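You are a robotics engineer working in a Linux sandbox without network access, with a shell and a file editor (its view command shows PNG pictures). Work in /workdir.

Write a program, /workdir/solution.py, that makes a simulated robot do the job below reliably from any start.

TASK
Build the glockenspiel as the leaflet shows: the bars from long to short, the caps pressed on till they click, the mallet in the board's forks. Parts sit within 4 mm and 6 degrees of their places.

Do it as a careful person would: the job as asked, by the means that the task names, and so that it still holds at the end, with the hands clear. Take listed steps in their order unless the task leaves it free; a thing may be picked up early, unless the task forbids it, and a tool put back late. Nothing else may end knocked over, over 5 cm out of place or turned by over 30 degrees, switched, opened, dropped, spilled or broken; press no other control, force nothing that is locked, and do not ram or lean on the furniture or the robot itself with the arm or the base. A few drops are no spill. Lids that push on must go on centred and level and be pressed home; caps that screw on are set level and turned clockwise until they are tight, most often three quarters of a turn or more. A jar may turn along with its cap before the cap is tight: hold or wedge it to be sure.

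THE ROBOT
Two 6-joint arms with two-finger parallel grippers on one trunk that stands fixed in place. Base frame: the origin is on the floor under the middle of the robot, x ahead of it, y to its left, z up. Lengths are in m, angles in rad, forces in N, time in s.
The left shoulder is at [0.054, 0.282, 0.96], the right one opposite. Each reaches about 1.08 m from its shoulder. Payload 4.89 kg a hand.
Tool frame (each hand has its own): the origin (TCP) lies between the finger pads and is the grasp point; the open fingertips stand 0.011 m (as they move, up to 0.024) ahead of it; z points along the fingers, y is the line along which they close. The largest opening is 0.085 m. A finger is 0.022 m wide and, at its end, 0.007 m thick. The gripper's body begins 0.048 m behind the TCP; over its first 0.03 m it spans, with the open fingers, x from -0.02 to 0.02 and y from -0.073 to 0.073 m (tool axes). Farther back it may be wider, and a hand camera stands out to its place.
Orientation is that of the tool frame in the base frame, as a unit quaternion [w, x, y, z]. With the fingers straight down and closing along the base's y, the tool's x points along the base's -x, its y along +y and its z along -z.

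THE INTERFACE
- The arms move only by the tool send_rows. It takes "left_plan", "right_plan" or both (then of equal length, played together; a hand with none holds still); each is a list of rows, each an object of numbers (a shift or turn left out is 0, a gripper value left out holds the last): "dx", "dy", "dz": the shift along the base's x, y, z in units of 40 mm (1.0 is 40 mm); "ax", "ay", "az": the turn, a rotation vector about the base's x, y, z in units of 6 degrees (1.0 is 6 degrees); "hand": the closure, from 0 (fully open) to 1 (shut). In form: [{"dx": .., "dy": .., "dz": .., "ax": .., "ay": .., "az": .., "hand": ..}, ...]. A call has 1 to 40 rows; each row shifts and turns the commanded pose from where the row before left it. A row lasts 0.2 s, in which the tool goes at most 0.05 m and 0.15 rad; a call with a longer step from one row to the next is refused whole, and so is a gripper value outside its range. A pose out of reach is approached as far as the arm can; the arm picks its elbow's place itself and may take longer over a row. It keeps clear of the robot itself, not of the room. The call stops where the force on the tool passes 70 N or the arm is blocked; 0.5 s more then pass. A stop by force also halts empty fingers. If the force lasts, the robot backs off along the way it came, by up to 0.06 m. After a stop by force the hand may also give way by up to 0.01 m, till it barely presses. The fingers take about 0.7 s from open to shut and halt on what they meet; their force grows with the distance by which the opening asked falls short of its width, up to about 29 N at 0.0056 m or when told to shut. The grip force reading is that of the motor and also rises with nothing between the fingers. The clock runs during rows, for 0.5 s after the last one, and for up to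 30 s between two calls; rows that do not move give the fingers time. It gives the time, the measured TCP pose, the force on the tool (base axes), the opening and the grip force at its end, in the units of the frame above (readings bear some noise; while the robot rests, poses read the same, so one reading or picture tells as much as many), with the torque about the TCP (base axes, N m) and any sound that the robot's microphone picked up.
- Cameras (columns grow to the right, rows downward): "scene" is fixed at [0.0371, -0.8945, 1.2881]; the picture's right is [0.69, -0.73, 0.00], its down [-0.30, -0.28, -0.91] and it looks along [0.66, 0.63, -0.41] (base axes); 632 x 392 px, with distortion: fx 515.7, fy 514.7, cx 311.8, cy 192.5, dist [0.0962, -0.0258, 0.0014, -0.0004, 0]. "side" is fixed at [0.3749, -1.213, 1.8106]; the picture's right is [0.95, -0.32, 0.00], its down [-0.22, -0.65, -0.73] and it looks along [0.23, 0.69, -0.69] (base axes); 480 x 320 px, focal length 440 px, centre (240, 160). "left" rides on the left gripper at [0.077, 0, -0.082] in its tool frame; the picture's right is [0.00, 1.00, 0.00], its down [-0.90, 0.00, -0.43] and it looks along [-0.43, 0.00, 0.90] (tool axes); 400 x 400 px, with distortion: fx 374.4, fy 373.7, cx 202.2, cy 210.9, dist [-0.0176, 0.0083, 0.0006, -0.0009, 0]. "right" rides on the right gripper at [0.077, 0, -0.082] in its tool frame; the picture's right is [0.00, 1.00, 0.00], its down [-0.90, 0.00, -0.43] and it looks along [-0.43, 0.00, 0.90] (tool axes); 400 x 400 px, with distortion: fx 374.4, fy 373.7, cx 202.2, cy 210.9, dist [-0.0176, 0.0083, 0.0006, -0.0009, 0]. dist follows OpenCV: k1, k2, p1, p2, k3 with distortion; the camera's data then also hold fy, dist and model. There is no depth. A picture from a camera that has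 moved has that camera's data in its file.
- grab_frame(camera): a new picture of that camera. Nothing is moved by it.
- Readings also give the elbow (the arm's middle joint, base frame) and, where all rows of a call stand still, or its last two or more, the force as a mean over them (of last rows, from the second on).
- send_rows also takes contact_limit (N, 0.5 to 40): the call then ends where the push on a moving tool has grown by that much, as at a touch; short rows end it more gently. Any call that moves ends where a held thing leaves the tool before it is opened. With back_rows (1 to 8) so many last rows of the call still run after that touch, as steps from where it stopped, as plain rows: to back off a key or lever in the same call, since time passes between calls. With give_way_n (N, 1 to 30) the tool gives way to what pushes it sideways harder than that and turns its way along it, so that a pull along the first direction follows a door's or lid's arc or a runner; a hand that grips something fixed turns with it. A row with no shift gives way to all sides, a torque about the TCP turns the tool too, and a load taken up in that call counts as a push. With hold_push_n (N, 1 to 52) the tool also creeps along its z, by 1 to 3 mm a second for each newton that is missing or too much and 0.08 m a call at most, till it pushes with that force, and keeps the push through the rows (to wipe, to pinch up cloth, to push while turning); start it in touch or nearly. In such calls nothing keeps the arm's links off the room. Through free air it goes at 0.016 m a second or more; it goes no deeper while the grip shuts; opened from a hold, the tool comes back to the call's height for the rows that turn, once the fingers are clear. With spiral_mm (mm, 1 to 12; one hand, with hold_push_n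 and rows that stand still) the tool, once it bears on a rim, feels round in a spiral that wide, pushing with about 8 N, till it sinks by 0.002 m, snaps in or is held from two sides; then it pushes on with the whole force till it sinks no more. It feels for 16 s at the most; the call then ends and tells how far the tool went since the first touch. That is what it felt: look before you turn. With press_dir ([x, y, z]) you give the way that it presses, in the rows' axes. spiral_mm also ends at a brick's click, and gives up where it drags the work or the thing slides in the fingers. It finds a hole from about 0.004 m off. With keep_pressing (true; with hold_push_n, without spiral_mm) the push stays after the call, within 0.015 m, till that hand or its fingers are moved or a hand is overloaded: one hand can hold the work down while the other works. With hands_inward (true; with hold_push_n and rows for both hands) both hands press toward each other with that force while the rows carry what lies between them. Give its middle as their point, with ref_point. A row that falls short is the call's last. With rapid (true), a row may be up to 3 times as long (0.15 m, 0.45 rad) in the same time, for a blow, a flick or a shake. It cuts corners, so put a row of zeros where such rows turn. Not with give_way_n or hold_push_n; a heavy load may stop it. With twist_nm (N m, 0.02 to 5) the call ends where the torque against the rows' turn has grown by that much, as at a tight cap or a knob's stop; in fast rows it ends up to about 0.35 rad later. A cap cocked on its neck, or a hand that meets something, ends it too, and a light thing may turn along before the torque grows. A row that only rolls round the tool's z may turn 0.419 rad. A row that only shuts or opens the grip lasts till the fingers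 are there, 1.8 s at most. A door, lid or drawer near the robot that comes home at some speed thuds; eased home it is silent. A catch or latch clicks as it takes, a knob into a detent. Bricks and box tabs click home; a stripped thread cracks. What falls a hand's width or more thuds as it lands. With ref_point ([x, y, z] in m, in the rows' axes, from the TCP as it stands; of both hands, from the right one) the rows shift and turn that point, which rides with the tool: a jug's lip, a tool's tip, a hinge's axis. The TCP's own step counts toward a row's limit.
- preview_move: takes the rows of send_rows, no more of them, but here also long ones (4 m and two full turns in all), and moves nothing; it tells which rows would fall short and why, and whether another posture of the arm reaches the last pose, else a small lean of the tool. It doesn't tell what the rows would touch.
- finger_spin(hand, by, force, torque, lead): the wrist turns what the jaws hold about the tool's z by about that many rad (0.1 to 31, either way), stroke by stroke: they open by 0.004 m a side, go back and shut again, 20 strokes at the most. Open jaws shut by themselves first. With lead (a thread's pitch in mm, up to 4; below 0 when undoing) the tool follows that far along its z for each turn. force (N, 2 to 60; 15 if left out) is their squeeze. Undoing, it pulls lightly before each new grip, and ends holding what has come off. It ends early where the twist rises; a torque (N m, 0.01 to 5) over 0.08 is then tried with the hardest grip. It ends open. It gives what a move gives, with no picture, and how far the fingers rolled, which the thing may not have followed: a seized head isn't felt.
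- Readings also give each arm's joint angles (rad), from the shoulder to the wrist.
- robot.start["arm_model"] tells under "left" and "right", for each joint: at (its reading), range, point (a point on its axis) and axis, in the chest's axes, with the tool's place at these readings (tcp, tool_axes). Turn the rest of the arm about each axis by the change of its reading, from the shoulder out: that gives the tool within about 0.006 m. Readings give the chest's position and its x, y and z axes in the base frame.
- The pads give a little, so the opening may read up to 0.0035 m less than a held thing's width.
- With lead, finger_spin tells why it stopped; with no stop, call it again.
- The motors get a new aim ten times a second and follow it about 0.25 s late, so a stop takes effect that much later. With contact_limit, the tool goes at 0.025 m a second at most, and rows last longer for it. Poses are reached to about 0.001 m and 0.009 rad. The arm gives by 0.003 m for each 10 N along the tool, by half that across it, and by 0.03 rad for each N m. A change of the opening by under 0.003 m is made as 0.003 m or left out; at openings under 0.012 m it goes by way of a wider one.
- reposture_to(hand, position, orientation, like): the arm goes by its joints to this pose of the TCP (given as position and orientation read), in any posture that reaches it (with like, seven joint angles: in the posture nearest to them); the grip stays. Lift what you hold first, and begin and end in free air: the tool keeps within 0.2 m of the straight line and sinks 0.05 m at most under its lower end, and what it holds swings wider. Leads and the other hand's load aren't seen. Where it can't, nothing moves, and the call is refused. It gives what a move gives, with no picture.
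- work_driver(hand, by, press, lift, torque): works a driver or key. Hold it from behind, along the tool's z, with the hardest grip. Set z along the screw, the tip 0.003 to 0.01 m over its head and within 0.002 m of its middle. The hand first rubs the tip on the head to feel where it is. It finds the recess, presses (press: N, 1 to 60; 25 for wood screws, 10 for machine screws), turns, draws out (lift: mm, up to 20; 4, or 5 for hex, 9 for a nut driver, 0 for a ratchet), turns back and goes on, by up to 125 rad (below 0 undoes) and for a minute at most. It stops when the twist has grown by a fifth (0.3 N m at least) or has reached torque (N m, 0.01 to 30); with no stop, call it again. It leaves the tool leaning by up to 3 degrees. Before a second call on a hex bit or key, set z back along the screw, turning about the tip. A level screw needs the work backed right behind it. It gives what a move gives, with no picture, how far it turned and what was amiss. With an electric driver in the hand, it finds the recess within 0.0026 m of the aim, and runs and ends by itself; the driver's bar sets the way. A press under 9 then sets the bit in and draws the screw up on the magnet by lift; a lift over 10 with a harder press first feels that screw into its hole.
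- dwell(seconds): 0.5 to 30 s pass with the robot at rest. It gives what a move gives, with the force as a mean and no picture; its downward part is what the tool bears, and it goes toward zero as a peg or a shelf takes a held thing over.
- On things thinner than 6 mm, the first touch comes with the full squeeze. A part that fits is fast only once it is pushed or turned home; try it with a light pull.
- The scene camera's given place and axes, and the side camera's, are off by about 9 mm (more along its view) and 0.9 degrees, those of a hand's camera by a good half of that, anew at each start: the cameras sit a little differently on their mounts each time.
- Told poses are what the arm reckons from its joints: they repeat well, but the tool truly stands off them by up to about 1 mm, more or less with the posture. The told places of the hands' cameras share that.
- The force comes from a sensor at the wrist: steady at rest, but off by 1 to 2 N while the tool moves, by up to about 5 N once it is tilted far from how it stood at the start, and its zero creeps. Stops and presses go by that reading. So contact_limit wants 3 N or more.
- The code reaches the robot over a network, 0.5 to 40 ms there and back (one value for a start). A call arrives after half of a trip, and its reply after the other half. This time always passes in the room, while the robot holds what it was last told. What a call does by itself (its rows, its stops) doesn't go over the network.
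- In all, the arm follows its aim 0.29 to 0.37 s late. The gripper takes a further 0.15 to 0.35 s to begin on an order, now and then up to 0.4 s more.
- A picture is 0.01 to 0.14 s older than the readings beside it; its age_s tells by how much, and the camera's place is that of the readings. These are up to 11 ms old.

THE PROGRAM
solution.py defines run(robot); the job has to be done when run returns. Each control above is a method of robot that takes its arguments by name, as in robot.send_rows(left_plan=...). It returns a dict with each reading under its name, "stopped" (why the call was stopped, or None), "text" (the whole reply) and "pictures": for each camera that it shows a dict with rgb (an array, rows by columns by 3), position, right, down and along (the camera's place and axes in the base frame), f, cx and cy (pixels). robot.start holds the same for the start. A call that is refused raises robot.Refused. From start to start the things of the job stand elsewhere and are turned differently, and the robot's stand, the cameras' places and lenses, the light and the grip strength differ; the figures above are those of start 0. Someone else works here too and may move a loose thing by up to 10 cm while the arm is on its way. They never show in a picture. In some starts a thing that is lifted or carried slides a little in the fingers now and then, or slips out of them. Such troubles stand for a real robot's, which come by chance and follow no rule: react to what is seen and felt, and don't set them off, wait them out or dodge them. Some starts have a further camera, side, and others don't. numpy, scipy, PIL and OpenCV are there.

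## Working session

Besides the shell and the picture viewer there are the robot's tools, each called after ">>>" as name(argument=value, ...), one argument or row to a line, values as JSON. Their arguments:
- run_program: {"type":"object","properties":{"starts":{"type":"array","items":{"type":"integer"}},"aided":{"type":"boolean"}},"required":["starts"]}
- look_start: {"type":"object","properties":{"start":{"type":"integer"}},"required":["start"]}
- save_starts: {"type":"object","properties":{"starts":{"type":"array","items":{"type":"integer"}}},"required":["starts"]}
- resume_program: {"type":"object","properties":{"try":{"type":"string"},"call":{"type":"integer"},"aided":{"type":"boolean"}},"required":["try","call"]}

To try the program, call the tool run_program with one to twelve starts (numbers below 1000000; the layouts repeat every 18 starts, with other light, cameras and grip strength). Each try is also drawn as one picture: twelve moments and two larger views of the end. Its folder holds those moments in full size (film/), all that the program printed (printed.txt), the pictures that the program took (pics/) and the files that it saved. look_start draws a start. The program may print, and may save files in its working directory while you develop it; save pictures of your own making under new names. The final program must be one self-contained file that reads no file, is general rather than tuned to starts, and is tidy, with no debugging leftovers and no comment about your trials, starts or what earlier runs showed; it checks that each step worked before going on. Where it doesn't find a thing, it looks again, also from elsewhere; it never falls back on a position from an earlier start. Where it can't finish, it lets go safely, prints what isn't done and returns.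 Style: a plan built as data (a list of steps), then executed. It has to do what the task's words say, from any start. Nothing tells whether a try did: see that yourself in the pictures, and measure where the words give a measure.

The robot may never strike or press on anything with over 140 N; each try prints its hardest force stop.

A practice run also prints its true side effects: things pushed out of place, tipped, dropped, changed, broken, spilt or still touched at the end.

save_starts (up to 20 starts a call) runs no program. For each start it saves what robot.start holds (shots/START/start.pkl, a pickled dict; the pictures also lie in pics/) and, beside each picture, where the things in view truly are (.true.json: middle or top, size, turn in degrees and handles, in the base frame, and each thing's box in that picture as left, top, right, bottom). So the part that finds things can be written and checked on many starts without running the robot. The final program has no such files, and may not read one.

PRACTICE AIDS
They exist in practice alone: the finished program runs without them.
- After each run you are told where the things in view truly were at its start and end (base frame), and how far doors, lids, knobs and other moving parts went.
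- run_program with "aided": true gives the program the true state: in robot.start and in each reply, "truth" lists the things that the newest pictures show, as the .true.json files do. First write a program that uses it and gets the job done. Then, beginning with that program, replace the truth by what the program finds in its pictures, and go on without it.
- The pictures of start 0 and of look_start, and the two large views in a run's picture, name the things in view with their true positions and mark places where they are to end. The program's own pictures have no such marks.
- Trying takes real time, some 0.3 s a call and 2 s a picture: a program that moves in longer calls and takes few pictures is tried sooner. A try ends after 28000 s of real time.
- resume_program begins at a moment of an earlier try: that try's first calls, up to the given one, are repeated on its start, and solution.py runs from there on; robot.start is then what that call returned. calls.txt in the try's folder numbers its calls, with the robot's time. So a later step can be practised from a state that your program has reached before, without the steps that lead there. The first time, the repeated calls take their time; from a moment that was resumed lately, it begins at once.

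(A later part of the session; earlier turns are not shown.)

```bash
cd /workdir && cat src/h_build.py
```

```text
# ---------------------------------------------------------------- building

POISE = 22 * MM
TOUCH = 5.0
WIPE_PUSH, FEEL_PUSH, CAP_PUSH = 8.0, 12.0, 52.0
DOWN = [0, 0, -1]
# Shifts to try where a part won't go on: first along it, where the camera tells its place least well.
NUDGES = [mm(x, y, 0) for x, y in ((0, 0), (0, 0), (1.5, 0), (-1.5, 0), (0, 1.5), (0, -1.5))]
# Where, from its seat, the camera first looks for a part over whose seat little of the instrument shows.
FIRST_SIGHTS = {"rail": mm(-PEG_X, 0, 0), "mallet": mm(60, 45, 0)}
HELD_SLACKS = {"rail": slack((2, 0.7, 0.7), (0.5, 1.5, 0.5)), "bar": slack((3, 0.7, 1.5), (1.5, 3, 0.7)),
               "cap": slack((3, 0.7, 0.4), (1, 2, 0.01)), "mallet": slack((3, 0.4, 2), (0.01, 3, 0.3))}


def sits_right(part, fit):
    most = slack((3, 2.5, 4), (90, 2.6, 1.6)) if part.kind == "mallet" else slack((3, 3, 3), (4, 3, 4))
    return bool(fit.good(0.5, 10) and np.all(np.abs(fit.off) < most))


class Builder:
    """Takes the parts and fits them, one at a time."""

    def __init__(self, bench):
        self.bench = bench
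        self.grasp = None
        self.taken_from = None  # the pose that the last part had when it was taken
        self.left_at = None  # the place where it left the hand

    # ------------------------------------------------------------ taking a part

    def easiest_grasp(self, part):
        """A grasp for the part, or None; of the caps, which are all alike, for the nearest upright one."""
        bench, goal = self.bench, self.bench.goal(part)
        alike = [cap for cap in bench.loose_caps if bench.stands_upright(cap)] if part.kind == "cap" else [part]
        for place in sorted((other.pose for other in alike), key=lambda place: apart(place[:3, 3], goal[:3, 3])):
            other = next(other for other in bench.parts if other.pose is place)
            other.pose, part.pose = part.pose, place
            if grasp := plan_grasp(part, goal, bench.arms, bench.room(without=part)):
                return grasp
        return None

    def turning_grasp(self, part):
        bench = self.bench
        return plan_turning(part, bench.clearings(part), bench.arms, bench.room(without=part))

    def choose(self, part):
        if part.kind != "cap" and part.pose is None:
            self.bench.search(part, self.left_at)
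        grasp = self.turning_grasp(part) if part.face_down or part.fallen(part.pose) else self.easiest_grasp(part)
        if grasp is None and part.kind == "cap":
            self.retrieve(part)
            grasp = self.easiest_grasp(part)
        if grasp is None:
            raise Trouble(f"no hand gets at the {part.name}")
        return grasp

    def approach(self, grasp):
        part = grasp.part
        part.pose = turned(part.pose, grasp.pick_turn)
        self.bench.travel(grasp.arm, self.bench.aloft(part.pose @ inverse(grasp.held)), opening=grasp.opening)

    def pick(self, part):
        """Take the part in hand, turning it first if it lies wrong."""
        for _ in range(7):
            grasp = self.choose(part)
            self.approach(grasp)
            view = grasp.arm.look()
            if not self.bench.confirm(part, view):
                continue
            in_doubt = part.kind == "bar" and part.handled and part.flips < 2 and not grasp.path
            if in_doubt and not shows_letter(part.pose, view):
                part.face_down = True
                continue
            self.grab(grasp)
            if not grasp.path:
                return self.see_held()
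            self.turn_over()
        raise Trouble(f"the {part.name} can't be got to lie right")

    def grab(self, grasp):
        """Go down on the part from above and shut the fingers on it."""
        arm, part = grasp.arm, grasp.part
        tool = part.pose @ inverse(grasp.held)
        self.bench.forget_stand(part)
        arm.move(raised(tool, 30 * MM))
        if arm.move(tool, contact_limit=TOUCH):
            raise Trouble(f"the fingers met something on their way to the {part.name}")
        arm.grip(0.0)
        grasp.held = inverse(arm.tool) @ part.pose
        self.grasp, self.taken_from = grasp, part.pose
        part.pose, part.handled, part.face_down = None, True, False
        if not self.holding():
            self.release()
            raise Trouble(f"the fingers didn't shut on the {part.name}")

    def holding(self):
        return -4.5 * MM < self.grasp.arm.opening - self.grasp.width < 3 * MM

    def see_held(self):
        """Measure how the part lies in the hand; gives the view, less what the part hides."""
        grasp, part = self.grasp, self.grasp.part
        if not self.holding():
            raise Trouble(f"the {part.name} isn't in the hand")
        view = grasp.arm.look()
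        stayed, slid = (measure(part.outline, grasp.pose, HELD_SLACKS[part.kind], [view], reaches)
                        for reaches in (NARROW, (24, *WIDE)))
        fit = slid if slid.support > stayed.support + 0.04 and slid.found > stayed.found else stayed
        if fit.good(0.7, 7):
            grasp.held = inverse(grasp.arm.tool) @ fit.pose
        elif part.kind in ("rail", "bar"):  # a cap may not show on a dark ground, nor a ball behind the fingers
            raise Trouble(f"the {part.name} doesn't lie in the hand as it should")
        return view.behind(part.room(grasp.pose))

    # ------------------------------------------------------------ seating it

    def seat(self, height=0.0):
        """The pose that the held part has when it is this high over its seat."""
        grasp = self.grasp
        return raised(turned(self.bench.goal(grasp.part), grasp.seat_turn) @ pose(grasp.nudge), height)

    def miss(self, height):
        """How far the held part's corners are from where they would be this high over its seat: aside, and up."""
        ends = corners(self.grasp.part.boxes[0])
        off = apply(self.grasp.pose, ends) - apply(self.seat(height), ends)
        return apart(off, 0).max(), np.abs(off[:, 2]).max()

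    def align(self):
        """Bring the held part right over its seat, measuring both in the same pictures."""
        bench, grasp, arm = self.bench, self.grasp, self.grasp.arm
        first = self.seat(50 * MM) @ inverse(grasp.held)
        if grasp.part.kind in FIRST_SIGHTS:
            aim = apply(self.seat(), FIRST_SIGHTS[grasp.part.kind])
            first = shifted(first, aim - apply(first @ arm.mount, (0, -0.04, 0.24)))
        bench.travel(arm, bench.aloft(first, grasp.load), grasp.load)
        views = []
        for _ in range(4):
            views = views[:1] + [self.see_held()]
            if not bench.track(views):
                raise Trouble("the board isn't where it was")
            aside, up = self.miss(POISE)
            if aside < 0.9 * MM and up < 3 * MM:
                return
            target = self.seat(POISE) @ inverse(grasp.held)
            if aside > 10 * MM:
                bench.travel(arm, raised(target, 25 * MM), grasp.load)
            arm.settle(target, apply(grasp.held, corners(grasp.part.boxes[0])))

    def lower(self):
        """Lower the held part onto its pegs or pins; tells whether it went on."""
        grasp, arm, drop = self.grasp, self.grasp.arm, DROPS[self.grasp.part.kind]
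        arm.move(raised(arm.tool, self.seat(drop)[2, 3] - grasp.pose[2, 3]), contact_limit=TOUCH)
        if grasp.part.kind == "cap":
            if self.miss(0)[1] > 6 * MM:
                arm.send([{}] * 6, hold_push_n=FEEL_PUSH, press_dir=DOWN, spiral_mm=3)
                self.bench.track([self.see_held()])
            aside, up = self.miss(0)
            return arm.snapped or (self.holding() and aside < 4.5 * MM and up < 6 * MM)
        self.see_held()
        aside, up = self.miss(drop)
        return aside < 2.5 * MM + apart(grasp.nudge, 0) and up < 4 * MM

    def release(self):
        """Open the fingers a little and draw them up."""
        arm = self.grasp.arm
        arm.grip(max(self.grasp.width, arm.opening, 8 * MM) + RELEASE_SPARE)
        self.grasp, self.left_at = None, arm.tool[:3, 3]
        arm.move(raised(arm.tool, 50 * MM), pace=0.4)

    def inspect(self, part, arm):
        """Tells whether the part is seen on its seat: from where the hand is, or else from round about."""
        bench, goal = self.bench, self.bench.goal(part)
        views = [arm.look()]
        for looks in ([], SEAT_LOOKS):
            part.pose, part.fitted = goal, True
            fits = bench.track(views + bench.tour(arm, looks, goal[:3, 3]), doubted=[part])
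            if fits and sits_right(part, fits[part]):
                return True
        part.pose, part.fitted = None, False
        return False

    def fit(self, part):
        if part.fitted:
            return
        self.pick(part)
        for arm in self.bench.arms:
            arm.snapped = False
        arm = self.grasp.arm
        for self.grasp.nudge in NUDGES:
            self.align()
            if self.lower():
                break
        else:
            raise Trouble(f"the {part.name} won't go on")
        self.release()
        if not self.inspect(part, arm):
            raise Trouble(f"the {part.name} doesn't sit right")

    def touch_top(self, cap):
        """Set the shut fingertips of one hand on a cap; gives that arm."""
        top = apply(cap.pose, CAP_MIDDLE) + CAP_MIDDLE
        arm, tool = plan_press(top, self.bench.ready_arms(), self.bench.room(without=cap))
        self.bench.travel(arm, raised(tool, 15 * MM), opening=0.0)
        arm.move(raised(tool, -3 * MM), contact_limit=TOUCH)
        return arm

    def press(self, cap):
        """Press a cap home. It has to have clicked by then, since it was taken."""
        self.fit(cap)
        arm = self.touch_top(cap)
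        arm.send([{}] * 8, hold_push_n=CAP_PUSH, press_dir=DOWN)
        arm.move(raised(arm.tool, 40 * MM), pace=0.5)
        if not any(arm.snapped for arm in self.bench.arms):
            raise Trouble(f"the {cap.name} didn't click")

    def review(self):
        """Look over the whole instrument; the rails, now covered, are judged by the bars on them."""
        bench, centre = self.bench, self.bench.board.pose[:3, 3] + BARS_TOP * MM * UP
        shown = [part for part in bench.parts if part.kind != "rail"]
        views = bench.tour(bench.nearer_arm(centre), SEAT_LOOKS, centre)
        fits = bench.track(views, doubted=shown)
        amiss = [part.name for part in shown if not (fits and sits_right(part, fits[part]))]
        if amiss:
            raise Trouble("not seen in place: " + ", ".join(amiss))

    # ------------------------------------------------------------ after a mishap

    def retrieve(self, cap):
        """Find a cap, and work on it till it stands on its hole where it can be taken."""
        bench = self.bench
        for _ in range(7):
            if cap.pose is None or not bench.examine(cap):
                bench.search(cap, self.left_at)
            if bench.stands_upright(cap):
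                if plan_grasp(cap, bench.goal(cap), bench.arms, bench.room(without=cap)):
                    return
                self.draw_out(cap)
            elif grasp := self.turning_grasp(cap):
                self.approach(grasp)
                self.grab(grasp)
                self.turn_over()
            else:
                self.draw_out(cap)
        raise Trouble("a fallen cap couldn't be stood up")

    def turn_over(self):
        """Lay the held part down along its grasp's path. Only a cap is taken to stay where it is put."""
        grasp, arm = self.grasp, self.grasp.arm
        touch, *sweep = grasp.path
        arm.move(raised(arm.tool, touch[2, 3] - arm.table + 30 * MM), pace=0.4)
        self.set_down(touch, *sweep)
        grasp.part.flips += bool(sweep)
        if grasp.part.kind != "cap":
            grasp.part.pose = None

    def draw_out(self, cap):
        """Wipe a cap that the fingers can't get round out into the open."""
        middle = apply(cap.pose, CAP_MIDDLE)
        shift = way_out(middle, self.bench.room(without=cap))
        arm = self.touch_top(cap)
        self.bench.forget_stand(cap)
        cap.pose, self.left_at = None, middle + shift
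        arm.send([{}] * 3, hold_push_n=WIPE_PUSH, press_dir=DOWN)
        arm.move(shifted(arm.tool, shift), pace=0.08, hold_push_n=WIPE_PUSH, press_dir=DOWN)
        arm.move(raised(arm.tool, 40 * MM), pace=0.4)

    def regroup(self, part=None):
        """Find everything anew, and see to the caps that don't stand where they stood.

        A part that left the hand near its seat is looked for there first.
        """
        bench = self.bench
        if part and part.handled and apart(self.left_at, bench.goal(part)[:3, 3]) < 80 * MM:
            self.inspect(part, bench.nearer_arm(self.left_at))
        bench.take_stock()
        for cap in bench.loose_caps:
            if part in bench.caps and not bench.stands_upright(cap):
                try:
                    self.retrieve(cap)
                except Trouble as trouble:
                    print(f"Leaving a cap for later: {trouble}.")
                    self.put_back()

    def set_down(self, tool, *sweep):
        arm = self.grasp.arm
        self.bench.travel(arm, raised(tool, 25 * MM), self.grasp.load)
        arm.move(tool, contact_limit=TOUCH)
        if sweep:
            arm.move(*sweep, pace=0.25, contact_limit=5 * TOUCH)
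        self.grasp.part.pose = self.grasp.pose
        self.release()

    def put_back(self):
        """Set down what the hand still holds where it was taken from."""
        if self.grasp and self.grasp.arm.opening > 2 * MM:
            self.set_down(raised(self.taken_from @ inverse(self.grasp.held), -2 * MM))
        elif self.grasp:
            self.grasp, self.left_at = None, self.grasp.arm.tool[:3, 3]


# ---------------------------------------------------------------- the plan

TRIES = 7


@dataclass
class Step:
    """What is to be done, the action that does and checks it, and what goes before another try."""
    words: str
    action: callable
    subject: tuple = ()
    afresh: callable = None


def make_plan(bench, builder):
    plan = [Step("find the board", bench.find_board)]
    plan += [Step(f"calibrate the {arm.side} camera", bench.calibrate, (arm,)) for arm in bench.arms]
    plan += [Step("find the leaflet", bench.find_leaflet), Step("find the parts", bench.find_parts)]
    for part in bench.parts:
        plan.append(Step(f"fit the {part.name}", builder.fit, (part,), builder.regroup))
        if part.kind == "cap":
            plan.append(Step(f"press the {part.name} home", builder.press, (part,), builder.regroup))
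    return plan + [Step("check the instrument", builder.review, (), builder.regroup)]


def carry_out(step, builder):
    """Tells whether the step worked, at once or at a later try."""
    for attempt in range(TRIES):
        try:
            builder.put_back()
            if attempt and step.afresh:
                step.afresh(*step.subject)
            step.action(*step.subject)
            return True
        except (Trouble, builder.bench.robot.Refused) as trouble:
            print(f"Trying to {step.words}: {trouble}.")
    return False


def run(robot):
    bench = Bench(robot)
    builder = Builder(bench)
    plan = make_plan(bench, builder)
    while plan and carry_out(plan[0], builder):
        plan.pop(0)
    if plan:
        print("Not done:", "; ".join(step.words for step in plan))
    carry_out(Step("clear the hands", bench.park_all), builder)
```

```bash
cd /workdir && cat src/g_bench.py
```

```text
# ---------------------------------------------------------------- the bench: what lies where

CRUISE = 62 * MM
ELBOW_ROOM = 0.65  # how far to either side of the board the room is taken to be free
# A look: its aim (ahead of a place, and toward the arm's side), the camera's distance, its yaw and lean in degrees.
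BOARD_LOOKS = [(0, 0, 0.45, 0, 0), (0, 0.03, 0.33, -50, 10), (-0.05, 0, 0.3, 0, 30), (0, 0, 0.33, 70, 10),
               (-0.14, 0, 0.33, 25, -15)]
STOCK_LOOKS = [(-0.14, 0.03, 0.38, 25, -15), (0.03, 0.03, 0.42, 0, 0), (0.1, 0.22, 0.42, 0, 0),
               (0.12, 0.42, 0.42, 10, 0), (-0.08, 0.42, 0.42, 10, -5), (-0.08, 0.22, 0.42, 30, -5)]
CAP_LOOKS = [(0, 0, 0.19, yaw, 15) for yaw in (-70, 0, 70)]
SEAT_LOOKS = [(0, 0, 0.28, -40, 10), (0, 0, 0.28, 0, 30), (0, 0, 0.28, 50, 10)]
SECOND_LOOKS = [(0, 0, 0.36, -30, 0), (0, 0, 0.36, 30, 20)]
LEAFLET_LOOKS = [(0.27, 0, 0.6, 5, 30), (0.27, 0, 0.6, 22, 30)]
SEARCH_SLANTS = [(0, -10), (50, 0)]  # yaw and lean

FIXED_SLACK = np.full(6, 1e-6)
FOUND_SLACK = slack((4, 4, 4), (2, 2, 3))
LEVEL_SLACK = slack((4, 4, 4), (0.1, 0.1, 0.1))
RESTING_SLACK = slack((4, 4, 0.3), (0.1, 0.1, 3))
FALLEN_SLACK = slack((4, 0.3, 4), (0.1, 3, 0.1))
BOARD_SLACK = slack((3, 3, 0.4), (0.1, 0.1, 1))
PLAY_SLACKS = {"rail": slack((0.4, 0.4, 0.05), (0.02, 0.02, 0.15)), "bar": slack((0.8, 0.8, 0.1), (0.1, 0.1, 0.8)),
               "cap": slack((0.6, 0.6, 0.3), (0.1, 0.1, 0.1)), "mallet": slack((2, 0.7, 0.7), (0.1, 0.3, 0.5))}
DOUBT_SLACK = slack((2, 2, 2), (2, 2, 2))
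# The support and the number of edge points with which a loose part counts as found.
EVIDENCE = {"rail": (0.72, 40), "bar": (0.76, 40), "cap": (0.8, 15), "mallet": (0.6, 15)}
HINT = (0.5, 10)
# How a cap may lie: how far it is tipped, and toward where (degrees).
CAP_LIES = [(0, 0), *product([90], range(0, 180, 15)), *product([45], range(0, 360, 30))]
WIDE, NARROW = (14, 9, 5, 3, 2), (5, 3, 2)


def merit(fit):
    """Ranks the fits of a loose part; one that has it resting on something known gets a bonus."""
    return fit.support * min(1, fit.count / 25) + 0.1 * (fit.slack[:3].min() < MM)


class Bench:
    """The arms, and what is known of the things on the table."""

    def __init__(self, robot):
        self.robot = robot
        self.arms = [Arm(robot, side) for side in ("left", "right")]
        self.board, self.mallet = make_board(), make_mallet()
        self.rails = [make_rail("red", 1), make_rail("green", -1)]
        self.bars = [make_bar(index) for index in range(8)]
        self.caps = [make_cap(index) for index in range(8)]
        self.parts = [*self.rails, *self.bars, *self.caps, self.mallet]
        self.leaflet = []
        self.stands = []  # places where a cap is known to stand on its hole
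        self.mirages = []  # places where something only looked like a cap
        self.busy = None  # the arm that is out over the table

    @property
    def table(self):
        return (self.busy or self.arms[0]).table

    @property
    def built(self):
        return [self.board] + [part for part in self.parts if part.fitted]

    @property
    def loose_caps(self):
        return [cap for cap in self.caps if not cap.fitted]

    def facing(self, place):
        """The frame on the table under this place whose x points away from the robot."""
        return level((*place[:2], self.table), np.arctan2(place[1], place[0]))

    def room(self, without=None):
        """The room that everything known takes, but for one part."""
        room = [(raised(np.eye(4), self.table), np.array([(-2, 2), (-2, 2), (-0.1, 0)]))] + self.leaflet
        if self.board.pose is not None:
            frame = self.facing(self.board.pose[:3, 3])
            room += [(frame, np.array([(-2, 2), (side * ELBOW_ROOM, side * 2), (0, 2)])) for side in (-1, 1)]
        for part in [self.board] + self.parts:
            if part.pose is not None and part is not without:
                room += part.room()
            if part.rack_pose is not None:
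                room += [(part.rack_pose, box) for box in part.rack]
        return room

    def clearings(self, part):
        """Frames on the table with room to turn the part, each after a cost for how tight it is; the best first."""
        frame, others = self.facing(self.board.pose[:3, 3]), self.room(without=part)[1:]
        step, yaws = (0.02, 24) if part.kind == "rail" else (0.04, 12)
        places = list(product(np.arange(-0.14, 0.15, 0.04), np.arange(-0.4, 0.41, step), [0]))
        found = []
        for yaw in np.arange(yaws) * 2 * np.pi / yaws:
            frames = [frame @ level(place, yaw) for place in places]
            spare = gaps([(free, CLEARINGS[part.kind]) for free in frames], others).min(1)
            found += [(40 * ramp(-gap, -25 * MM, 0), free) for gap, free in zip(spare, frames) if gap > 0]
        return sorted(found, key=lambda clearing: clearing[0])

    # ------------------------------------------------------------ getting about

    def park(self, arm):
        known = self.board.pose is not None
        swing = arm.bearing(self.board.pose[:3, 3]) + arm.sign * 35 * DEG if known else arm.bearing(arm.tool[:3, 3])
        self.travel(arm, arm.parking(swing), opening=FULL_OPENING)
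        self.busy = None

    def park_all(self):
        for arm in self.ready_arms():
            self.park(arm)

    def aloft(self, tool, load=()):
        return over(tool, self.table + CRUISE, load)

    def travel(self, arm, target, load=(), opening=None):
        """Go up, across and down to the target, by a way that is in reach and clear of the leaflet."""
        if self.busy not in (None, arm):
            self.park(self.busy)
        self.busy = arm
        start, end = self.aloft(arm.tool, load), self.aloft(target, load)
        shape = hand_room(arm.opening) + list(load)

        def fault(middle):
            way = [between(*leg, share) for leg in ((start, middle), (middle, end)) for share in np.arange(1, 6) / 6]
            near = [gaps(carried(tool, shape), self.leaflet).min() < 10 * MM for tool in way if self.leaflet]
            return sum(not arm.reaches(tool) for tool in way) + 10 * sum(near)

        half = between(start, end, 0.5)
        inward = -heading(arm.bearing(half[:3, 3]))
        middles = [pose(half[:3, 3] + pull * inward, turn_of(level((0, 0, 0), turn) @ half))
                   for turn in HALF_TURNS for pull in (0, 0.05, 0.1, 0.15, 0.2)]
        middle = self.aloft(middles[0] if fault(middles[0]) == 0 else min(middles, key=fault), load)
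        stopped = start[2, 3] > arm.tool[2, 3] + 3 * MM and arm.move(start, pace=0.5)
        stopped = stopped or arm.move(middle, end, target, pace=0.6 if load else 1.0, opening=opening)
        if stopped and "left the tool" in stopped:
            raise Trouble("it slipped out of the fingers")
        if stopped or np.linalg.norm((arm.tool - target)[:3, 3]) > 10 * MM:
            raise Trouble(f"the {arm.side} arm didn't get through ({stopped or 'it fell short'})")

    def look_at(self, arm, target, distance, yaw=0.0, lean=0.0):
        """A view of the target, as near to the wished direction as the arm gets; None if it can't be had."""
        for more in np.arange(0, 46 * DEG - lean, 5 * DEG):
            tool = arm.viewpoint(target, distance, arm.bearing(target) + yaw * (1 - more / (70 * DEG)), lean + more)
            if arm.reaches(tool) and crowding(tool, FULL_OPENING, self.room()) == 0:
                self.travel(arm, tool, opening=FULL_OPENING)
                return arm.look()
        return None

    def tour(self, arm, looks, centre):
        """Views for a list of looks round `centre`."""
        frame = raised(self.facing(centre), centre[2] - self.table)
        views = []
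        for ahead, aside, distance, yaw, lean in looks:
            target = apply(frame, (ahead, arm.sign * aside, 0))
            views.append(self.look_at(arm, target, distance, arm.sign * yaw * DEG, lean * DEG))
        return [view for view in views if view]

    def nearer_arm(self, place):
        return min(self.arms, key=lambda arm: apart(arm.base, place) - 0.1 * (arm is self.busy))

    def ready_arms(self):
        """The arms, the one that is out over the table first."""
        return sorted(self.arms, key=lambda arm: arm is not self.busy)

    def arms_by_nearness(self):
        return sorted(self.arms, key=lambda arm: apart(arm.base, self.board.pose[:3, 3]))

    # ------------------------------------------------------------ surveys

    def board_guesses(self):
        """Places where the board may be, the likeliest first: from the scene camera, then between the hands."""
        picture = self.robot.grab_frame(camera="scene")["pictures"]["scene"]
        view = View(picture, Camera(gains=grey_balance([picture])))
        middle = np.mean([self.robot.start[f"{arm.side}_position"] for arm in self.arms], axis=0)
        fits = [measure(self.board.outline, guess, slack((20, 20, 5), (1, 1, 5)), [view], (6, 4, 3, 2))
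                for guess in spot(self.board.patches[0], [view], np.r_[middle[:2], self.table], 0.7, most=5, least=0.1)]
        seen = [fit.pose[:3, 3] for fit in sorted(fits, key=lambda fit: -fit.support) if fit.good(0.5, 50)]
        ahead = np.arctan2(middle[1], middle[0])
        return seen + [0.8 * heading(ahead + turn * DEG) + self.table * UP for turn in (0, -10, 10, -20, 20)]

    def find_board(self):
        self.park_all()
        for place in self.board_guesses():
            for view in self.tour(self.nearer_arm(place), BOARD_LOOKS[:1], place):
                view.camera.gains = grey_balance([view.picture])
                for guess in spot(self.board.patches[0], [view], np.r_[place[:2], self.table], 0.4):
                    fit = measure(self.board.outline, guess, slack((10, 10, 20), (1, 1, 3)), [view], WIDE)
                    if fit.good(0.72, 280):
                        self.board.pose = level(fit.pose[:3, 3], yaw_of(fit.pose))
                        self.park_all()
                        return
        raise Trouble("the board is nowhere to be seen")

    def calibrate(self, arm):
        """Learn the camera's mounting and the table's height from views of the bare board and of the fingers."""
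        views = self.tour(arm, BOARD_LOOKS, self.board.pose[:3, 3])
        if len(views) < 3:
            return
        arm.camera.gains = grey_balance([view.picture for view in views])
        guess = (spot(self.board.patches[0], views, self.board.pose[:3, 3], 0.35, most=1) or [self.board.pose])[0]
        fit = Fit(self.board.outline, guess, slack((10, 10, 20), (0.05, 0.05, 3)), views)
        solve([fit], (20, 14, 10, 6, 4), arm.camera)
        pads = [Fit([Pads(arm.opening)], view.told @ inverse(arm.mount), FIXED_SLACK, [View(view.picture, arm.camera)])
                for view in views]
        solve([fit, *pads], (12, 8, 5, 3, 2, 2), arm.camera)
        if not fit.good(0.8, 600):
            arm.camera.offset = np.eye(4)
            raise Trouble(f"the {arm.side} camera's views of the board don't agree")
        self.board.pose, arm.table = forks_ahead(fit.pose, views), fit.pose[2, 3]

    def find_leaflet(self):
        for arm in self.arms_by_nearness():
            pair = self.tour(arm, LEAFLET_LOOKS, self.board.pose[:3, 3] + 0.1 * UP)
            self.leaflet = leaflet_room(standing_points(*pair), arm.table) if len(pair) == 2 else []
            if self.leaflet:
                return

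    def take_stock(self):
        """Look over the whole table, and find the instrument and all loose parts anew."""
        loose, centre = [part for part in self.parts if not part.fitted], self.board.pose[:3, 3]
        views = [view for arm in self.arms_by_nearness() for view in self.tour(arm, STOCK_LOOKS, centre)]
        self.follow_board(views)
        centre, self.mirages = self.board.pose[:3, 3], []
        for part in loose:
            part.pose = None
        for part in loose:
            if part.kind != "cap":
                self.find(part, views, centre, 0.72)
        for cap, fit in zip(self.loose_caps, self.candidates(make_cap(0), views, centre, 0.72, most=40)):
            cap.pose = fit.pose

    def find_parts(self):
        self.take_stock()
        self.stands = [cap.pose[:3, 3] for cap in self.caps if cap.pose is not None]
        for part in self.parts:
            if part.pose is None:
                try:
                    self.search(part)
                except Trouble as trouble:
                    print(f"To be looked for again at its turn: {trouble}.")

    # ------------------------------------------------------------ loose parts

    def among_others(self, part, frame):
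        """The part's outline at this pose, less what other parts hide."""
        outline = part.side_outline if part.fallen(frame) else part.outline
        return [Piece(outline, carried(inverse(frame), self.room(without=part)[1:]))]

    def measure_loose(self, part, guess, views, reaches=WIDE):
        """Fit a loose part as lying the way it is guessed to, or higher or tilted if that fits much better."""
        rest = min(self.table + np.array(part.rests), key=lambda height: abs(height - guess[2, 3]))
        if abs(rest - guess[2, 3]) < 3.5 * MM and tilt_of(guess) < 2 * DEG:
            guess = level((*guess[:2, 3], rest), yaw_of(guess))
        outline = self.among_others(part, guess)
        fit = measure(outline, guess, FALLEN_SLACK if part.fallen(guess) else RESTING_SLACK, views, reaches)
        if part.kind != "cap" and not fit.good(0.9):
            free = measure(outline, fit.pose, LEVEL_SLACK if part.kind == "mallet" else FOUND_SLACK, views, reaches)
            fit = free if free.support > fit.support + 0.1 else fit
        return fit

    def may_be_cap(self, cap, guess):
        """Whether something bears a cap at this pose, and the place isn't that of another cap or of a mirage."""
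        bearers = [self.room()[0]] + [box for part in self.built if part.kind != "cap" for box in part.room()]
        known = [other.pose[:3, 3] for other in self.caps if other is not cap and other.pose is not None]
        return (gaps(cap.room(raised(guess, -3 * MM)), bearers).min() < 0
                and all(apart(guess[:3, 3], place) > 10 * MM for place in known + self.mirages))

    def candidates(self, part, views, centre, reach, most=12, evidence=None):
        """Good fits of the part round `centre` where no other part is known to be, the best first."""
        fits = []
        for patch, rest in product(part.patches, part.rests):
            guesses = spot(patch, views, np.r_[centre[:2], self.table + rest], reach, most)
            for guess, lie in product(guesses, patch.lies):
                near = showing(views, guess[:3, 3])
                if near and part.kind != "cap":
                    fits.append(self.measure_loose(part, guess @ lie, near))
                    if part.kind == "mallet" and fits[-1].good(0.6):
                        aim_stick(fits[-1], np.pi)
                elif near and self.may_be_cap(part, guess):
                    fits.append(self.measure_loose(part, guess, near, NARROW))
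            if part.kind != "cap" and any(fit.good(0.9, 60) for fit in fits):
                break
        others = [other for other in [self.board] + self.parts if other is not part and other.pose is not None]
        if part.kind == "cap":
            taken = [box for other in others for box in other.room()]
        else:
            taken = [other.room()[0] for other in others if other.kind != "cap"]
        for fit in sorted(fits, key=merit, reverse=True):
            if fit.good(*evidence or EVIDENCE[part.kind]) and gaps(part.room(fit.pose), taken).min() > -3 * MM:
                taken += part.room(fit.pose)
                yield fit

    def find(self, part, views, centre, reach, evidence=None):
        fit = next(self.candidates(part, views, centre, reach, evidence=evidence), None)
        part.pose = fit.pose if fit else None
        if fit and abs(fit.pose[2, 3] - self.table - part.rests[0]) < 3 * MM:
            part.rack_pose = fit.pose
        return fit is not None

    def confirm(self, part, view):
        """Measure a loose part in a close view; tells whether it lies where it was thought to."""
        was = part.pose
        fit = self.measure_loose(part, was, [view])
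        if fit.good(0.55 if part.kind == "cap" else 0.65):
            part.pose = fit.pose
            return True
        if not self.find(part, [view], was[:3, 3], 0.2):
            self.search(part, was[:3, 3])
        return False

    def stands_upright(self, cap):
        return cap.pose is not None and any(apart(cap.pose[:3, 3], place) < 6 * MM for place in self.stands)

    def forget_stand(self, part):
        self.stands = [place for place in self.stands if apart(part.pose[:3, 3], place) > 6 * MM]

    def lie_of(self, cap, middle, views):
        """The pose of a cap that these close views show near this place; None if they show none."""
        lies = [tipped(level((*middle[:2], rest), yaw * DEG), tip * DEG) for rest in self.table + np.array(cap.rests)
                if abs(rest - middle[2]) < 20 * MM for tip, yaw in CAP_LIES]
        score, found = max((match(self.among_others(cap, lie), lie, views) for lie in lies), key=lambda tried: tried[0])
        support = np.mean([self.measure_loose(cap, found, [view], NARROW).support for view in views])
        return hole_end(found, views) if score + support > 1.15 and tint(found, views) < 0.27 else None

    def examine(self, cap):
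        """See from close by how a cap lies; tells whether it is there at all."""
        middle = apply(cap.pose, CAP_MIDDLE)
        views = self.tour(self.nearer_arm(middle), CAP_LOOKS, middle)
        self.forget_stand(cap)
        cap.pose = self.lie_of(cap, middle, views) if views else None
        if cap.pose is None:
            self.mirages.append(middle)
        elif tilt_of(cap.pose) < 10 * DEG:
            self.stands.append(cap.pose[:3, 3])
        return cap.pose is not None

    def follow_up(self, part, view, place, evidence):
        """Take a closer look at what may be the part in this view; tells whether it is found."""
        if part.kind == "cap":
            while self.find(part, [view], place, 0.25, evidence):
                if self.examine(part):
                    return True
        elif self.find(part, [view], place, 0.25, evidence):
            place = part.pose[:3, 3]
            views = self.tour(self.nearer_arm(place), SECOND_LOOKS, place)
            return self.find(part, views, place, 0.25)
        return False

    def search(self, part, near=None):
        """Look for a part round `near`, then all over the table: for a plain sight of it, then for any hint."""
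        frame = self.facing(self.board.pose[:3, 3])
        places = [apply(frame, (ahead, aside, 0)) for ahead in (-0.14, 0.1) for aside in (-0.4, -0.2, 0, 0.2, 0.4)]
        looks = []
        if near is not None:
            places.sort(key=lambda place: apart(place, near))
            looks += product(SEARCH_SLANTS, [np.r_[near[:2], self.table]], [HINT])
        looks += [*product(SEARCH_SLANTS[:1], places, [EVIDENCE[part.kind]]), *product(SEARCH_SLANTS, places, [HINT])]
        for (yaw, lean), place, evidence in looks:
            arm = self.nearer_arm(place)
            view = self.look_at(arm, place, 0.34, arm.sign * yaw * DEG, lean * DEG)
            if view and self.follow_up(part, view, place, evidence):
                return
        raise Trouble(f"the {part.name} is nowhere to be seen")

    # ------------------------------------------------------------ the instrument

    def measure_built(self, views, guess, doubted):
        """Fits for the board and all that is on it: first as one rigid thing, then each part within its play."""
        def outline(part):
            others = [box for other in self.built if other is not part for box in other.room()]
            return [Piece(part.outline, carried(inverse(part.pose), others))]

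        board = Fit(outline(self.board), level((*guess[:2, 3], self.table), yaw_of(guess)), BOARD_SLACK, views)
        fits = {part: Fit(outline(part), part.seat, FIXED_SLACK, views, board) for part in self.built[1:]}
        solve([board, *fits.values()], WIDE[:3])
        for part, fit in fits.items():
            fit.slack = DOUBT_SLACK if part in doubted else PLAY_SLACKS[part.kind]
        solve([board, *fits.values()], NARROW)
        if self.mallet in doubted:
            aim_stick(fits[self.mallet], 8 * DEG, 6 * DEG if len(views) > 1 else 0, bias=0.3)
        return {self.board: board, **fits}

    def track(self, views, doubted=(), elsewhere=()):
        """Measure the instrument where it was, or at the one of some other poses that the views bear out best.

        Gives each part's fit, or None if the views don't show it there.
        """
        def support(fits):
            sure = [fit for part, fit in fits.items() if part not in doubted]
            return sum(fit.found for fit in sure) / max(33, sum(fit.visible for fit in sure))

        fits = max((self.measure_built(views, guess, doubted) for guess in (self.board.pose, *elsewhere)), key=support)
        if support(fits) < 0.6:
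            return None
        for part, fit in fits.items():
            part.pose = fit.pose
        return fits

    def follow_board(self, views):
        """Measure the instrument, also where it has been moved since it was last seen."""
        was = self.board.pose
        views = showing(views, was[:3, 3], most=4)
        spotted = [guess if guess[:2, 0] @ was[:2, 0] > 0 else turned(guess, np.pi)
                   for guess in spot(self.board.patches[0], views, was[:3, 3], 0.4, most=2, least=0.1)]
        if not self.track(views, elsewhere=spotted):
            raise Trouble("the board isn't to be seen")

    def goal(self, part):
        """Where the part belongs now: bars and caps go by the pins, the rest by the board."""
        seat = self.board.pose @ part.seat
        if part.kind in ("bar", "cap") and all(rail.fitted for rail in self.rails):
            index = (self.bars if part.kind == "bar" else self.caps).index(part)
            back, front = (apply(rail.pose, mm(PIN_XS[index], 0, FELT_TOP)) for rail in self.rails)
            if part.kind == "cap":
                return level(back + BAR_TOP * MM * UP, yaw_of(seat))
            return level((back + front) / 2, np.arctan2(*(back - front)[1::-1]))
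        return seat
```

```bash
cd /workdir && cat d_log.py && cat runs/039_start148/printed.txt | cut -c1-200 | tail -30
```

```text
# ---- dev recorder
import zlib as _zl, pickle as _pk, time as _tm, traceback as _tb, sys as _sys
_LOG=open('log.txt','w'); _REC=[]; _N=[0]; _VIEWS=[]; _WATCH=set(); _SEEN={}
def _l(*a): print(*a,file=_LOG,flush=True)
def _f(T): return '(%.1f %.1f %.1f|y%.1f t%.1f)'%(*(T[:3,3]*1000),np.degrees(yaw_of(T)),np.degrees(tilt_of(T)))
def _d(d): return '(%.2f %.2f %.2f|%.2f %.2f %.2f)'%(*(d[:3]*1000),*np.degrees(d[3:]))
def _who():
    f=_sys._getframe(2)
    while f.f_code.co_name in('send','move','grip'): f=f.f_back
    return f.f_code.co_name
class _Rec:
    def __init__(s,r): s._r=r; s.start=r.start; s.Refused=r.Refused
    def __getattr__(s,n):
        def call(**k):
            r=getattr(s._r,n)(**k); _N[0]+=1
            for c,p in (r.get('pictures') or {}).items(): p['call']=_N[0]
            q=dict(r); q['pictures']={c:{a:b for a,b in p.items() if a!='rgb'} for c,p in (r.get('pictures') or {}).items()}
            _REC.append((n,k,q))
            for t in (r.get('truth') or []):
                if any(w in t['name'].replace('felted ','') for w in _WATCH) and _SEEN.get(t['name'])!=(t['centre'],t['tilt']) and (t['name']!='pin cap' or t['tilt']>5):
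                    _SEEN[t['name']]=(t['centre'],t['tilt']); _l('   truth #%d'%_N[0],t['name'],t['centre'],'yaw',t['yaw'],'tilt',t['tilt'])
            if n!='grab_frame' and n!='preview_move':
                h='left' if 'left_plan' in k or k.get('hand')=='left' else 'right'; rows=k.get(h+'_plan',[])
                o={a:b for a,b in k.items() if 'plan' not in a}
                ex={a:b for a,b in r.items() if not a.startswith(("left_","right_","chest")) and "joints allow" not in a and "stopped" not in a and a not in('text','pictures','stopped','time_s','truth')}
                _l('   #%d %s %s n%d'%(_N[0],_who(),h[0],len(rows)),o or '','t%.0f'%r['time_s'],np.round(np.array(r[h+'_position'])*1000,1),'F',r[h+'_contact_force'],'w%.1f'%(r[h+'_width']*1000),(r['stopped'] or '').split('): ')[-1][:30],str(ex or '')[:200],('TEXT '+r['text'][:60]+' .. '+r['text'][-150:]).replace(chr(10),'|') if 'hold_push_n' in k and 'VERB' in globals() else '')
            return r
        return call
def _ser(o): return [(type(x).__name__,{k:(_ser(v) if k=='outline' else _pack(v) if k=='hiders' else v) for k,v in x.__dict__.items()}) for x in o]
def _pack(h): return (np.float32([a for a,b in h]),np.float32([b for a,b in h]))
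_solve=solve
def solve(fits,*a,**k):
    _solve(fits,*a,**k); fr=_sys._getframe(1)
    while fr.f_code.co_name in('measure','measure_loose','fit_among_others','<listcomp>','<genexpr>'): fr=fr.f_back
    who=fr.f_code.co_name; p=fr.f_locals.get('part') or fr.f_locals.get('cap'); f=fits[0]; name=getattr(p,'name','')
    if who not in('candidates','examine') or f.support>0.55: _VIEWS.append(dict(who='track' if who=='measure_built' else who,n=_N[0],name=name,outline=_ser(f.outline),guess=f.guess,pose=f.pose,slack=f.slack,sup=f.support,count=f.count,kids=[(_ser(g.outline),g.pose) for g in fits[1:]],views=[(v.picture.get('call'),v.camera.offset,v.camera.gains,_zl.compress(np.packbits(v.free>0.5).tobytes())) for v in f.views]))
    calls=[v.picture.get('call') for v in f.views]
    if who=='measure_built':
        _l('  track',len(fits),calls,_f(f.pose),'d',_d(f.off),'sup %.2f'%(sum(g.found for g in fits)/max(1,sum(g.visible for g in fits))))
        for q,g in fr.f_locals['fits'].items():
            if q in fr.f_locals['doubted']: _l('  seated',q.name,calls,_d(g.off),'sup %.2f n%d'%(g.support,g.count))
    elif who not in('candidates','examine') or f.support>0.55: _l('  fit',who,name,calls,_f(f.pose),'d',_d(f.off),'sup %.2f n%d'%(f.support,f.count))
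    if len(a)>1: _l('  camera',_d(difference(np.eye(4),a[1].offset)),a[1].gains)
    return fits
_pg=plan_grasp
def plan_grasp(part,*a,**k):
    t=_tm.process_time(); g=_pg(part,*a,**k)
    if g is None: _l('plan',part.name,'NONE',_f(part.pose))
    else:
        T=inverse(g.held); _l('plan',part.name,_f(part.pose),g.arm.side,'lean %.0f cant %.0f'%(np.degrees(np.arcsin(-T[2,0])),np.degrees(np.arcsin(T[2,1]))),'x %.0f open %.0f turns %.0f %.0f'%(T[0,3]*1000,g.opening*1000,np.degrees(g.pick_turn),np.degrees(g.seat_turn)),'%.1fs'%(_tm.process_time()-t))
    return g
_ti=Trouble.__init__
def _tinit(s,*a): _l('TROUBLE #%d'%_N[0],*a); _ti(s,*a)
Trouble.__init__=_tinit
_STATES={}; _co=carry_out
def carry_out(step,builder):
    b=builder.bench
    _STATES[step.words]=dict(n=_N[0],parts=[(p.pose,p.fitted,False,p.rack_pose,p.handled) for p in [b.board]+b.parts],arms=[(a.camera.offset,a.camera.gains,a.table,a.base,a.mount) for a in b.arms],leaflet=b.leaflet,stands=list(b.stands),busy=b.arms.index(b.busy) if b.busy else None)
    _l('STEP',step.words,'after #%d'%_N[0]); return _co(step,builder)
_run=run
def run(robot):
    t=_tm.time()
    w=_Rec(robot)
    try: _run(w)
    except BaseException: _l(_tb.format_exc()); print(_tb.format_exc()[-400:])
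    finally:
        st=dict(w.start)
        _pk.dump((st,_REC),open('rec.pkl','wb')); _pk.dump(_VIEWS,open('fits.pkl','wb')); _pk.dump(_STATES,open('states.pkl','wb')); _l('real %.0f cpu %.0f'%(_tm.time()-t,_tm.process_time()))

_pt=plan_turning
def plan_turning(part,*a,**k):
    t=_tm.process_time(); g=_pt(part,*a,**k)
    if g is None: _l('turning NONE',part.name,_f(part.pose),len(a[0]),'%.1fs'%(_tm.process_time()-t)); return None
    T=part.pose@inverse(g.held)
    _l('turning',part.name,_f(part.pose),np.round(part.pose[:3,2],2),g.arm.side,'pick',_f(T),'drop',_f(g.path[0]),_f(g.path[-1]),'->',_f(g.path[0]@g.held),'%.1fs'%(_tm.process_time()-t)); return g
_sl=shows_letter
def shows_letter(*a):
    r=_sl(*a); _l('letter #%d'%_N[0],r); return r
_he=hole_end
def hole_end(p,v):
    q=_he(p,v); _l('hole_end',_f(q),np.round(q[:3,2],2)); return q

_ex=Bench.examine; _ma=match; _SC=[]
def match(*a):
    r=_ma(*a); _SC.append(r[0]); return r
def _examine(b,cap):
    _SC.clear(); p=cap.pose; r=_ex(b,cap); _l('examined #%d'%_N[0],_f(p),'%.2f'%max(_SC+[0]),r); return r
Bench.examine=_examine
_wo=way_out
def way_out(m,r):
    s=_wo(m,r); _l('way_out',np.round(m*1000),np.round(s*1000)); return s
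Trying to fit the teal bar's cap: it slipped out of the fingers.
Trying to fit the purple bar's cap: it slipped out of the fingers.
Trying to fit the pink bar's cap: it slipped out of the fingers.
Leaving a cap for later: the pink bar's cap is nowhere to be seen.
Trying to fit the pink bar's cap: the pink bar's cap is nowhere to be seen.
Leaving a cap for later: the pink bar's cap is nowhere to be seen.
Trying to fit the pink bar's cap: the pink bar's cap is nowhere to be seen.
Leaving a cap for later: the pink bar's cap is nowhere to be seen.
Trying to fit the pink bar's cap: the pink bar's cap is nowhere to be seen.
Leaving a cap for later: the pink bar's cap is nowhere to be seen.
Trying to fit the pink bar's cap: the pink bar's cap is nowhere to be seen.
Leaving a cap for later: the pink bar's cap is nowhere to be seen.
Trying to fit the pink bar's cap: the pink bar's cap is nowhere to be seen.
Leaving a cap for later: the pink bar's cap is nowhere to be seen.
Trying to fit the pink bar's cap: it slipped out of the fingers.
Not done: fit the pink bar's cap; press the pink bar's cap home; fit the mallet; check the instrument
```

```bash
cd /workdir && grep -n -E "TROUBLE|STEP fit the pink bar's cap|examined|hole_end|turning|way_out|^plan" runs/039_start148/log.txt | awk -F: '$1>1500' | cut -c1-150 | tail -70
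```

```text
3974:examined #2154 (596.7 202.6 719.4|y0.0 t0.0) 0.40 False
3983:examined #2162 (962.0 303.6 719.4|y0.0 t0.0) 0.57 False
4011:examined #2180 (830.4 8.9 755.4|y0.0 t0.0) 0.55 False
4024:examined #2186 (815.9 46.3 755.4|y0.0 t0.0) 0.44 False
4044:examined #2194 (889.4 -53.4 755.4|y0.0 t0.0) 0.40 False
4064:examined #2203 (593.4 -324.8 719.2|y-0.0 t0.0) 0.35 False
4074:examined #2209 (869.8 -178.2 755.2|y0.0 t0.0) 0.39 False
4083:examined #2215 (596.0 -423.1 719.2|y-0.0 t0.0) 0.46 False
4091:hole_end (796.6 -133.9 755.2|y0.0 t0.0) [0. 0. 1.]
4092:examined #2221 (804.0 -146.6 755.2|y0.0 t0.0) 0.96 True
4093:plan pink bar's cap NONE (796.6 -133.9 755.2|y0.0 t0.0)
4094:way_out [ 797. -134.  762.] [32.  0.  0.]
4182:examined #2263 (843.3 13.2 755.4|y0.0 t0.0) 0.47 False
4196:examined #2272 (596.5 -376.6 719.2|y-0.0 t0.0) 0.38 False
4243:hole_end (800.9 -70.1 755.4|y0.0 t0.0) [0. 0. 1.]
4244:examined #2297 (793.4 -83.5 755.4|y0.0 t0.0) 0.91 True
4245:plan pink bar's cap NONE (800.9 -70.1 755.4|y0.0 t0.0)
4246:way_out [801. -70. 762.] [32.  0.  0.]
4334:examined #2342 (827.1 38.6 728.9|y-0.0 t0.0) 0.48 False
4403:TROUBLE #2383 the pink bar's cap is nowhere to be seen
4484:examined #2424 (815.1 14.4 755.4|y-0.0 t0.0) 0.43 False
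4501:hole_end (804.0 -5.3 755.4|y0.0 t0.0) [0. 0. 1.]
4502:examined #2430 (807.8 -15.1 755.4|y-0.0 t0.0) 0.86 True
4503:plan pink bar's cap NONE (804.0 -5.3 755.4|y0.0 t0.0)
4504:way_out [804.  -5. 762.] [32.  0.  0.]
4581:hole_end (796.4 -132.5 755.2|y0.0 t0.0) [0. 0. 1.]
4582:examined #2470 (807.5 -119.1 755.2|y-0.0 t0.0) 0.94 True
4583:plan pink bar's cap NONE (796.4 -132.5 755.2|y0.0 t0.0)
4584:way_out [ 796. -133.  762.] [32.  0.  0.]
4600:examined #2483 (873.5 -146.5 755.2|y0.0 t0.0) 0.38 False
4670:examined #2518 (852.9 -53.8 755.4|y-0.0 t0.0) 0.45 False
4687:examined #2527 (595.0 -342.9 719.2|y0.0 t0.0) 0.34 False
4708:examined #2538 (876.1 -20.9 755.4|y-0.0 t0.0) 0.38 False
4758:hole_end (796.5 -133.8 755.2|y0.0 t0.0) [0. 0. 1.]
4759:examined #2563 (804.4 -146.5 755.2|y0.0 t0.0) 0.97 True
4760:plan pink bar's cap NONE (796.5 -133.8 755.2|y0.0 t0.0)
4761:way_out [ 796. -134.  762.] [32.  0.  0.]
4874:examined #2627 (839.4 -83.8 755.4|y0.0 t0.0) 0.48 False
4920:examined #2645 (879.8 8.4 755.4|y-0.0 t0.0) 0.38 False
4932:TROUBLE #2655 the pink bar's cap is nowhere to be seen
5049:examined #2717 (847.4 -19.0 755.4|y0.0 t0.0) 0.51 False
5068:examined #2725 (864.4 7.2 755.4|y-0.0 t0.0) 0.38 False
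5085:examined #2734 (594.1 -259.2 719.2|y-0.0 t0.0) 0.37 False
5093:examined #2740 (593.8 -220.1 719.2|y-0.0 t0.0) 0.40 False
5114:examined #2751 (917.0 129.4 719.4|y-0.0 t0.0) 0.50 False
5131:examined #2757 (724.5 161.2 719.4|y0.0 t0.0) 0.54 False
5157:examined #2765 (901.5 134.2 719.4|y0.0 t0.0) 0.66 False
5173:examined #2772 (1139.6 -593.7 719.2|y-0.0 t0.0) 0.32 False
5186:examined #2781 (724.2 319.1 719.4|y0.0 t0.0) 0.62 False
5196:examined #2787 (725.1 341.5 719.4|y-0.0 t0.0) 0.59 False
5205:examined #2793 (740.6 341.0 719.4|y0.0 t0.0) 0.63 False
5213:examined #2799 (971.5 300.8 719.4|y-0.0 t0.0) 0.57 False
5221:examined #2805 (740.2 163.4 719.4|y0.0 t0.0) 0.52 False
5231:examined #2813 (960.2 303.0 719.4|y0.0 t0.0) 0.58 False
5259:examined #2826 (869.8 -178.0 755.2|y0.0 t0.0) 0.40 False
5272:examined #2832 (596.0 -422.5 719.2|y-0.0 t0.0) 0.48 False
5284:examined #2838 (594.3 -324.3 719.2|y0.0 t0.0) 0.32 False
5321:examined #2851 (892.7 -53.7 755.4|y-0.0 t0.0) 0.41 False
5336:TROUBLE #2861 the pink bar's cap is nowhere to be seen
5407:hole_end (801.2 -69.2 755.4|y0.0 t0.0) [0. 0. 1.]
5408:examined #2897 (794.3 -80.5 755.4|y-0.0 t0.0) 0.95 True
5409:plan pink bar's cap NONE (801.2 -69.2 755.4|y0.0 t0.0)
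5410:way_out [801. -69. 762.] [32.  0.  0.]
5428:examined #2910 (873.0 -19.4 755.4|y0.0 t0.0) 0.40 False
5504:examined #2945 (812.2 -114.4 728.7|y0.0 t0.0) 0.13 False
5535:examined #2956 (948.8 78.0 728.9|y0.0 t0.0) 0.46 False
5577:hole_end (811.1 -1.9 761.9|y180.0 t90.0) [-1.  0. -0.]
5578:examined #2984 (800.4 11.6 755.4|y-0.0 t0.0) 0.56 True
5579:turning pink bar's cap (811.1 -1.9 761.9|y180.0 t90.0) [-1.  0. -0.] right pick (794.0 -1.9 782.6|y180.0 t145.0) drop (692.1 -408.0 743.7|y114.4 
5587:TROUBLE #2991 it slipped out of the fingers
```

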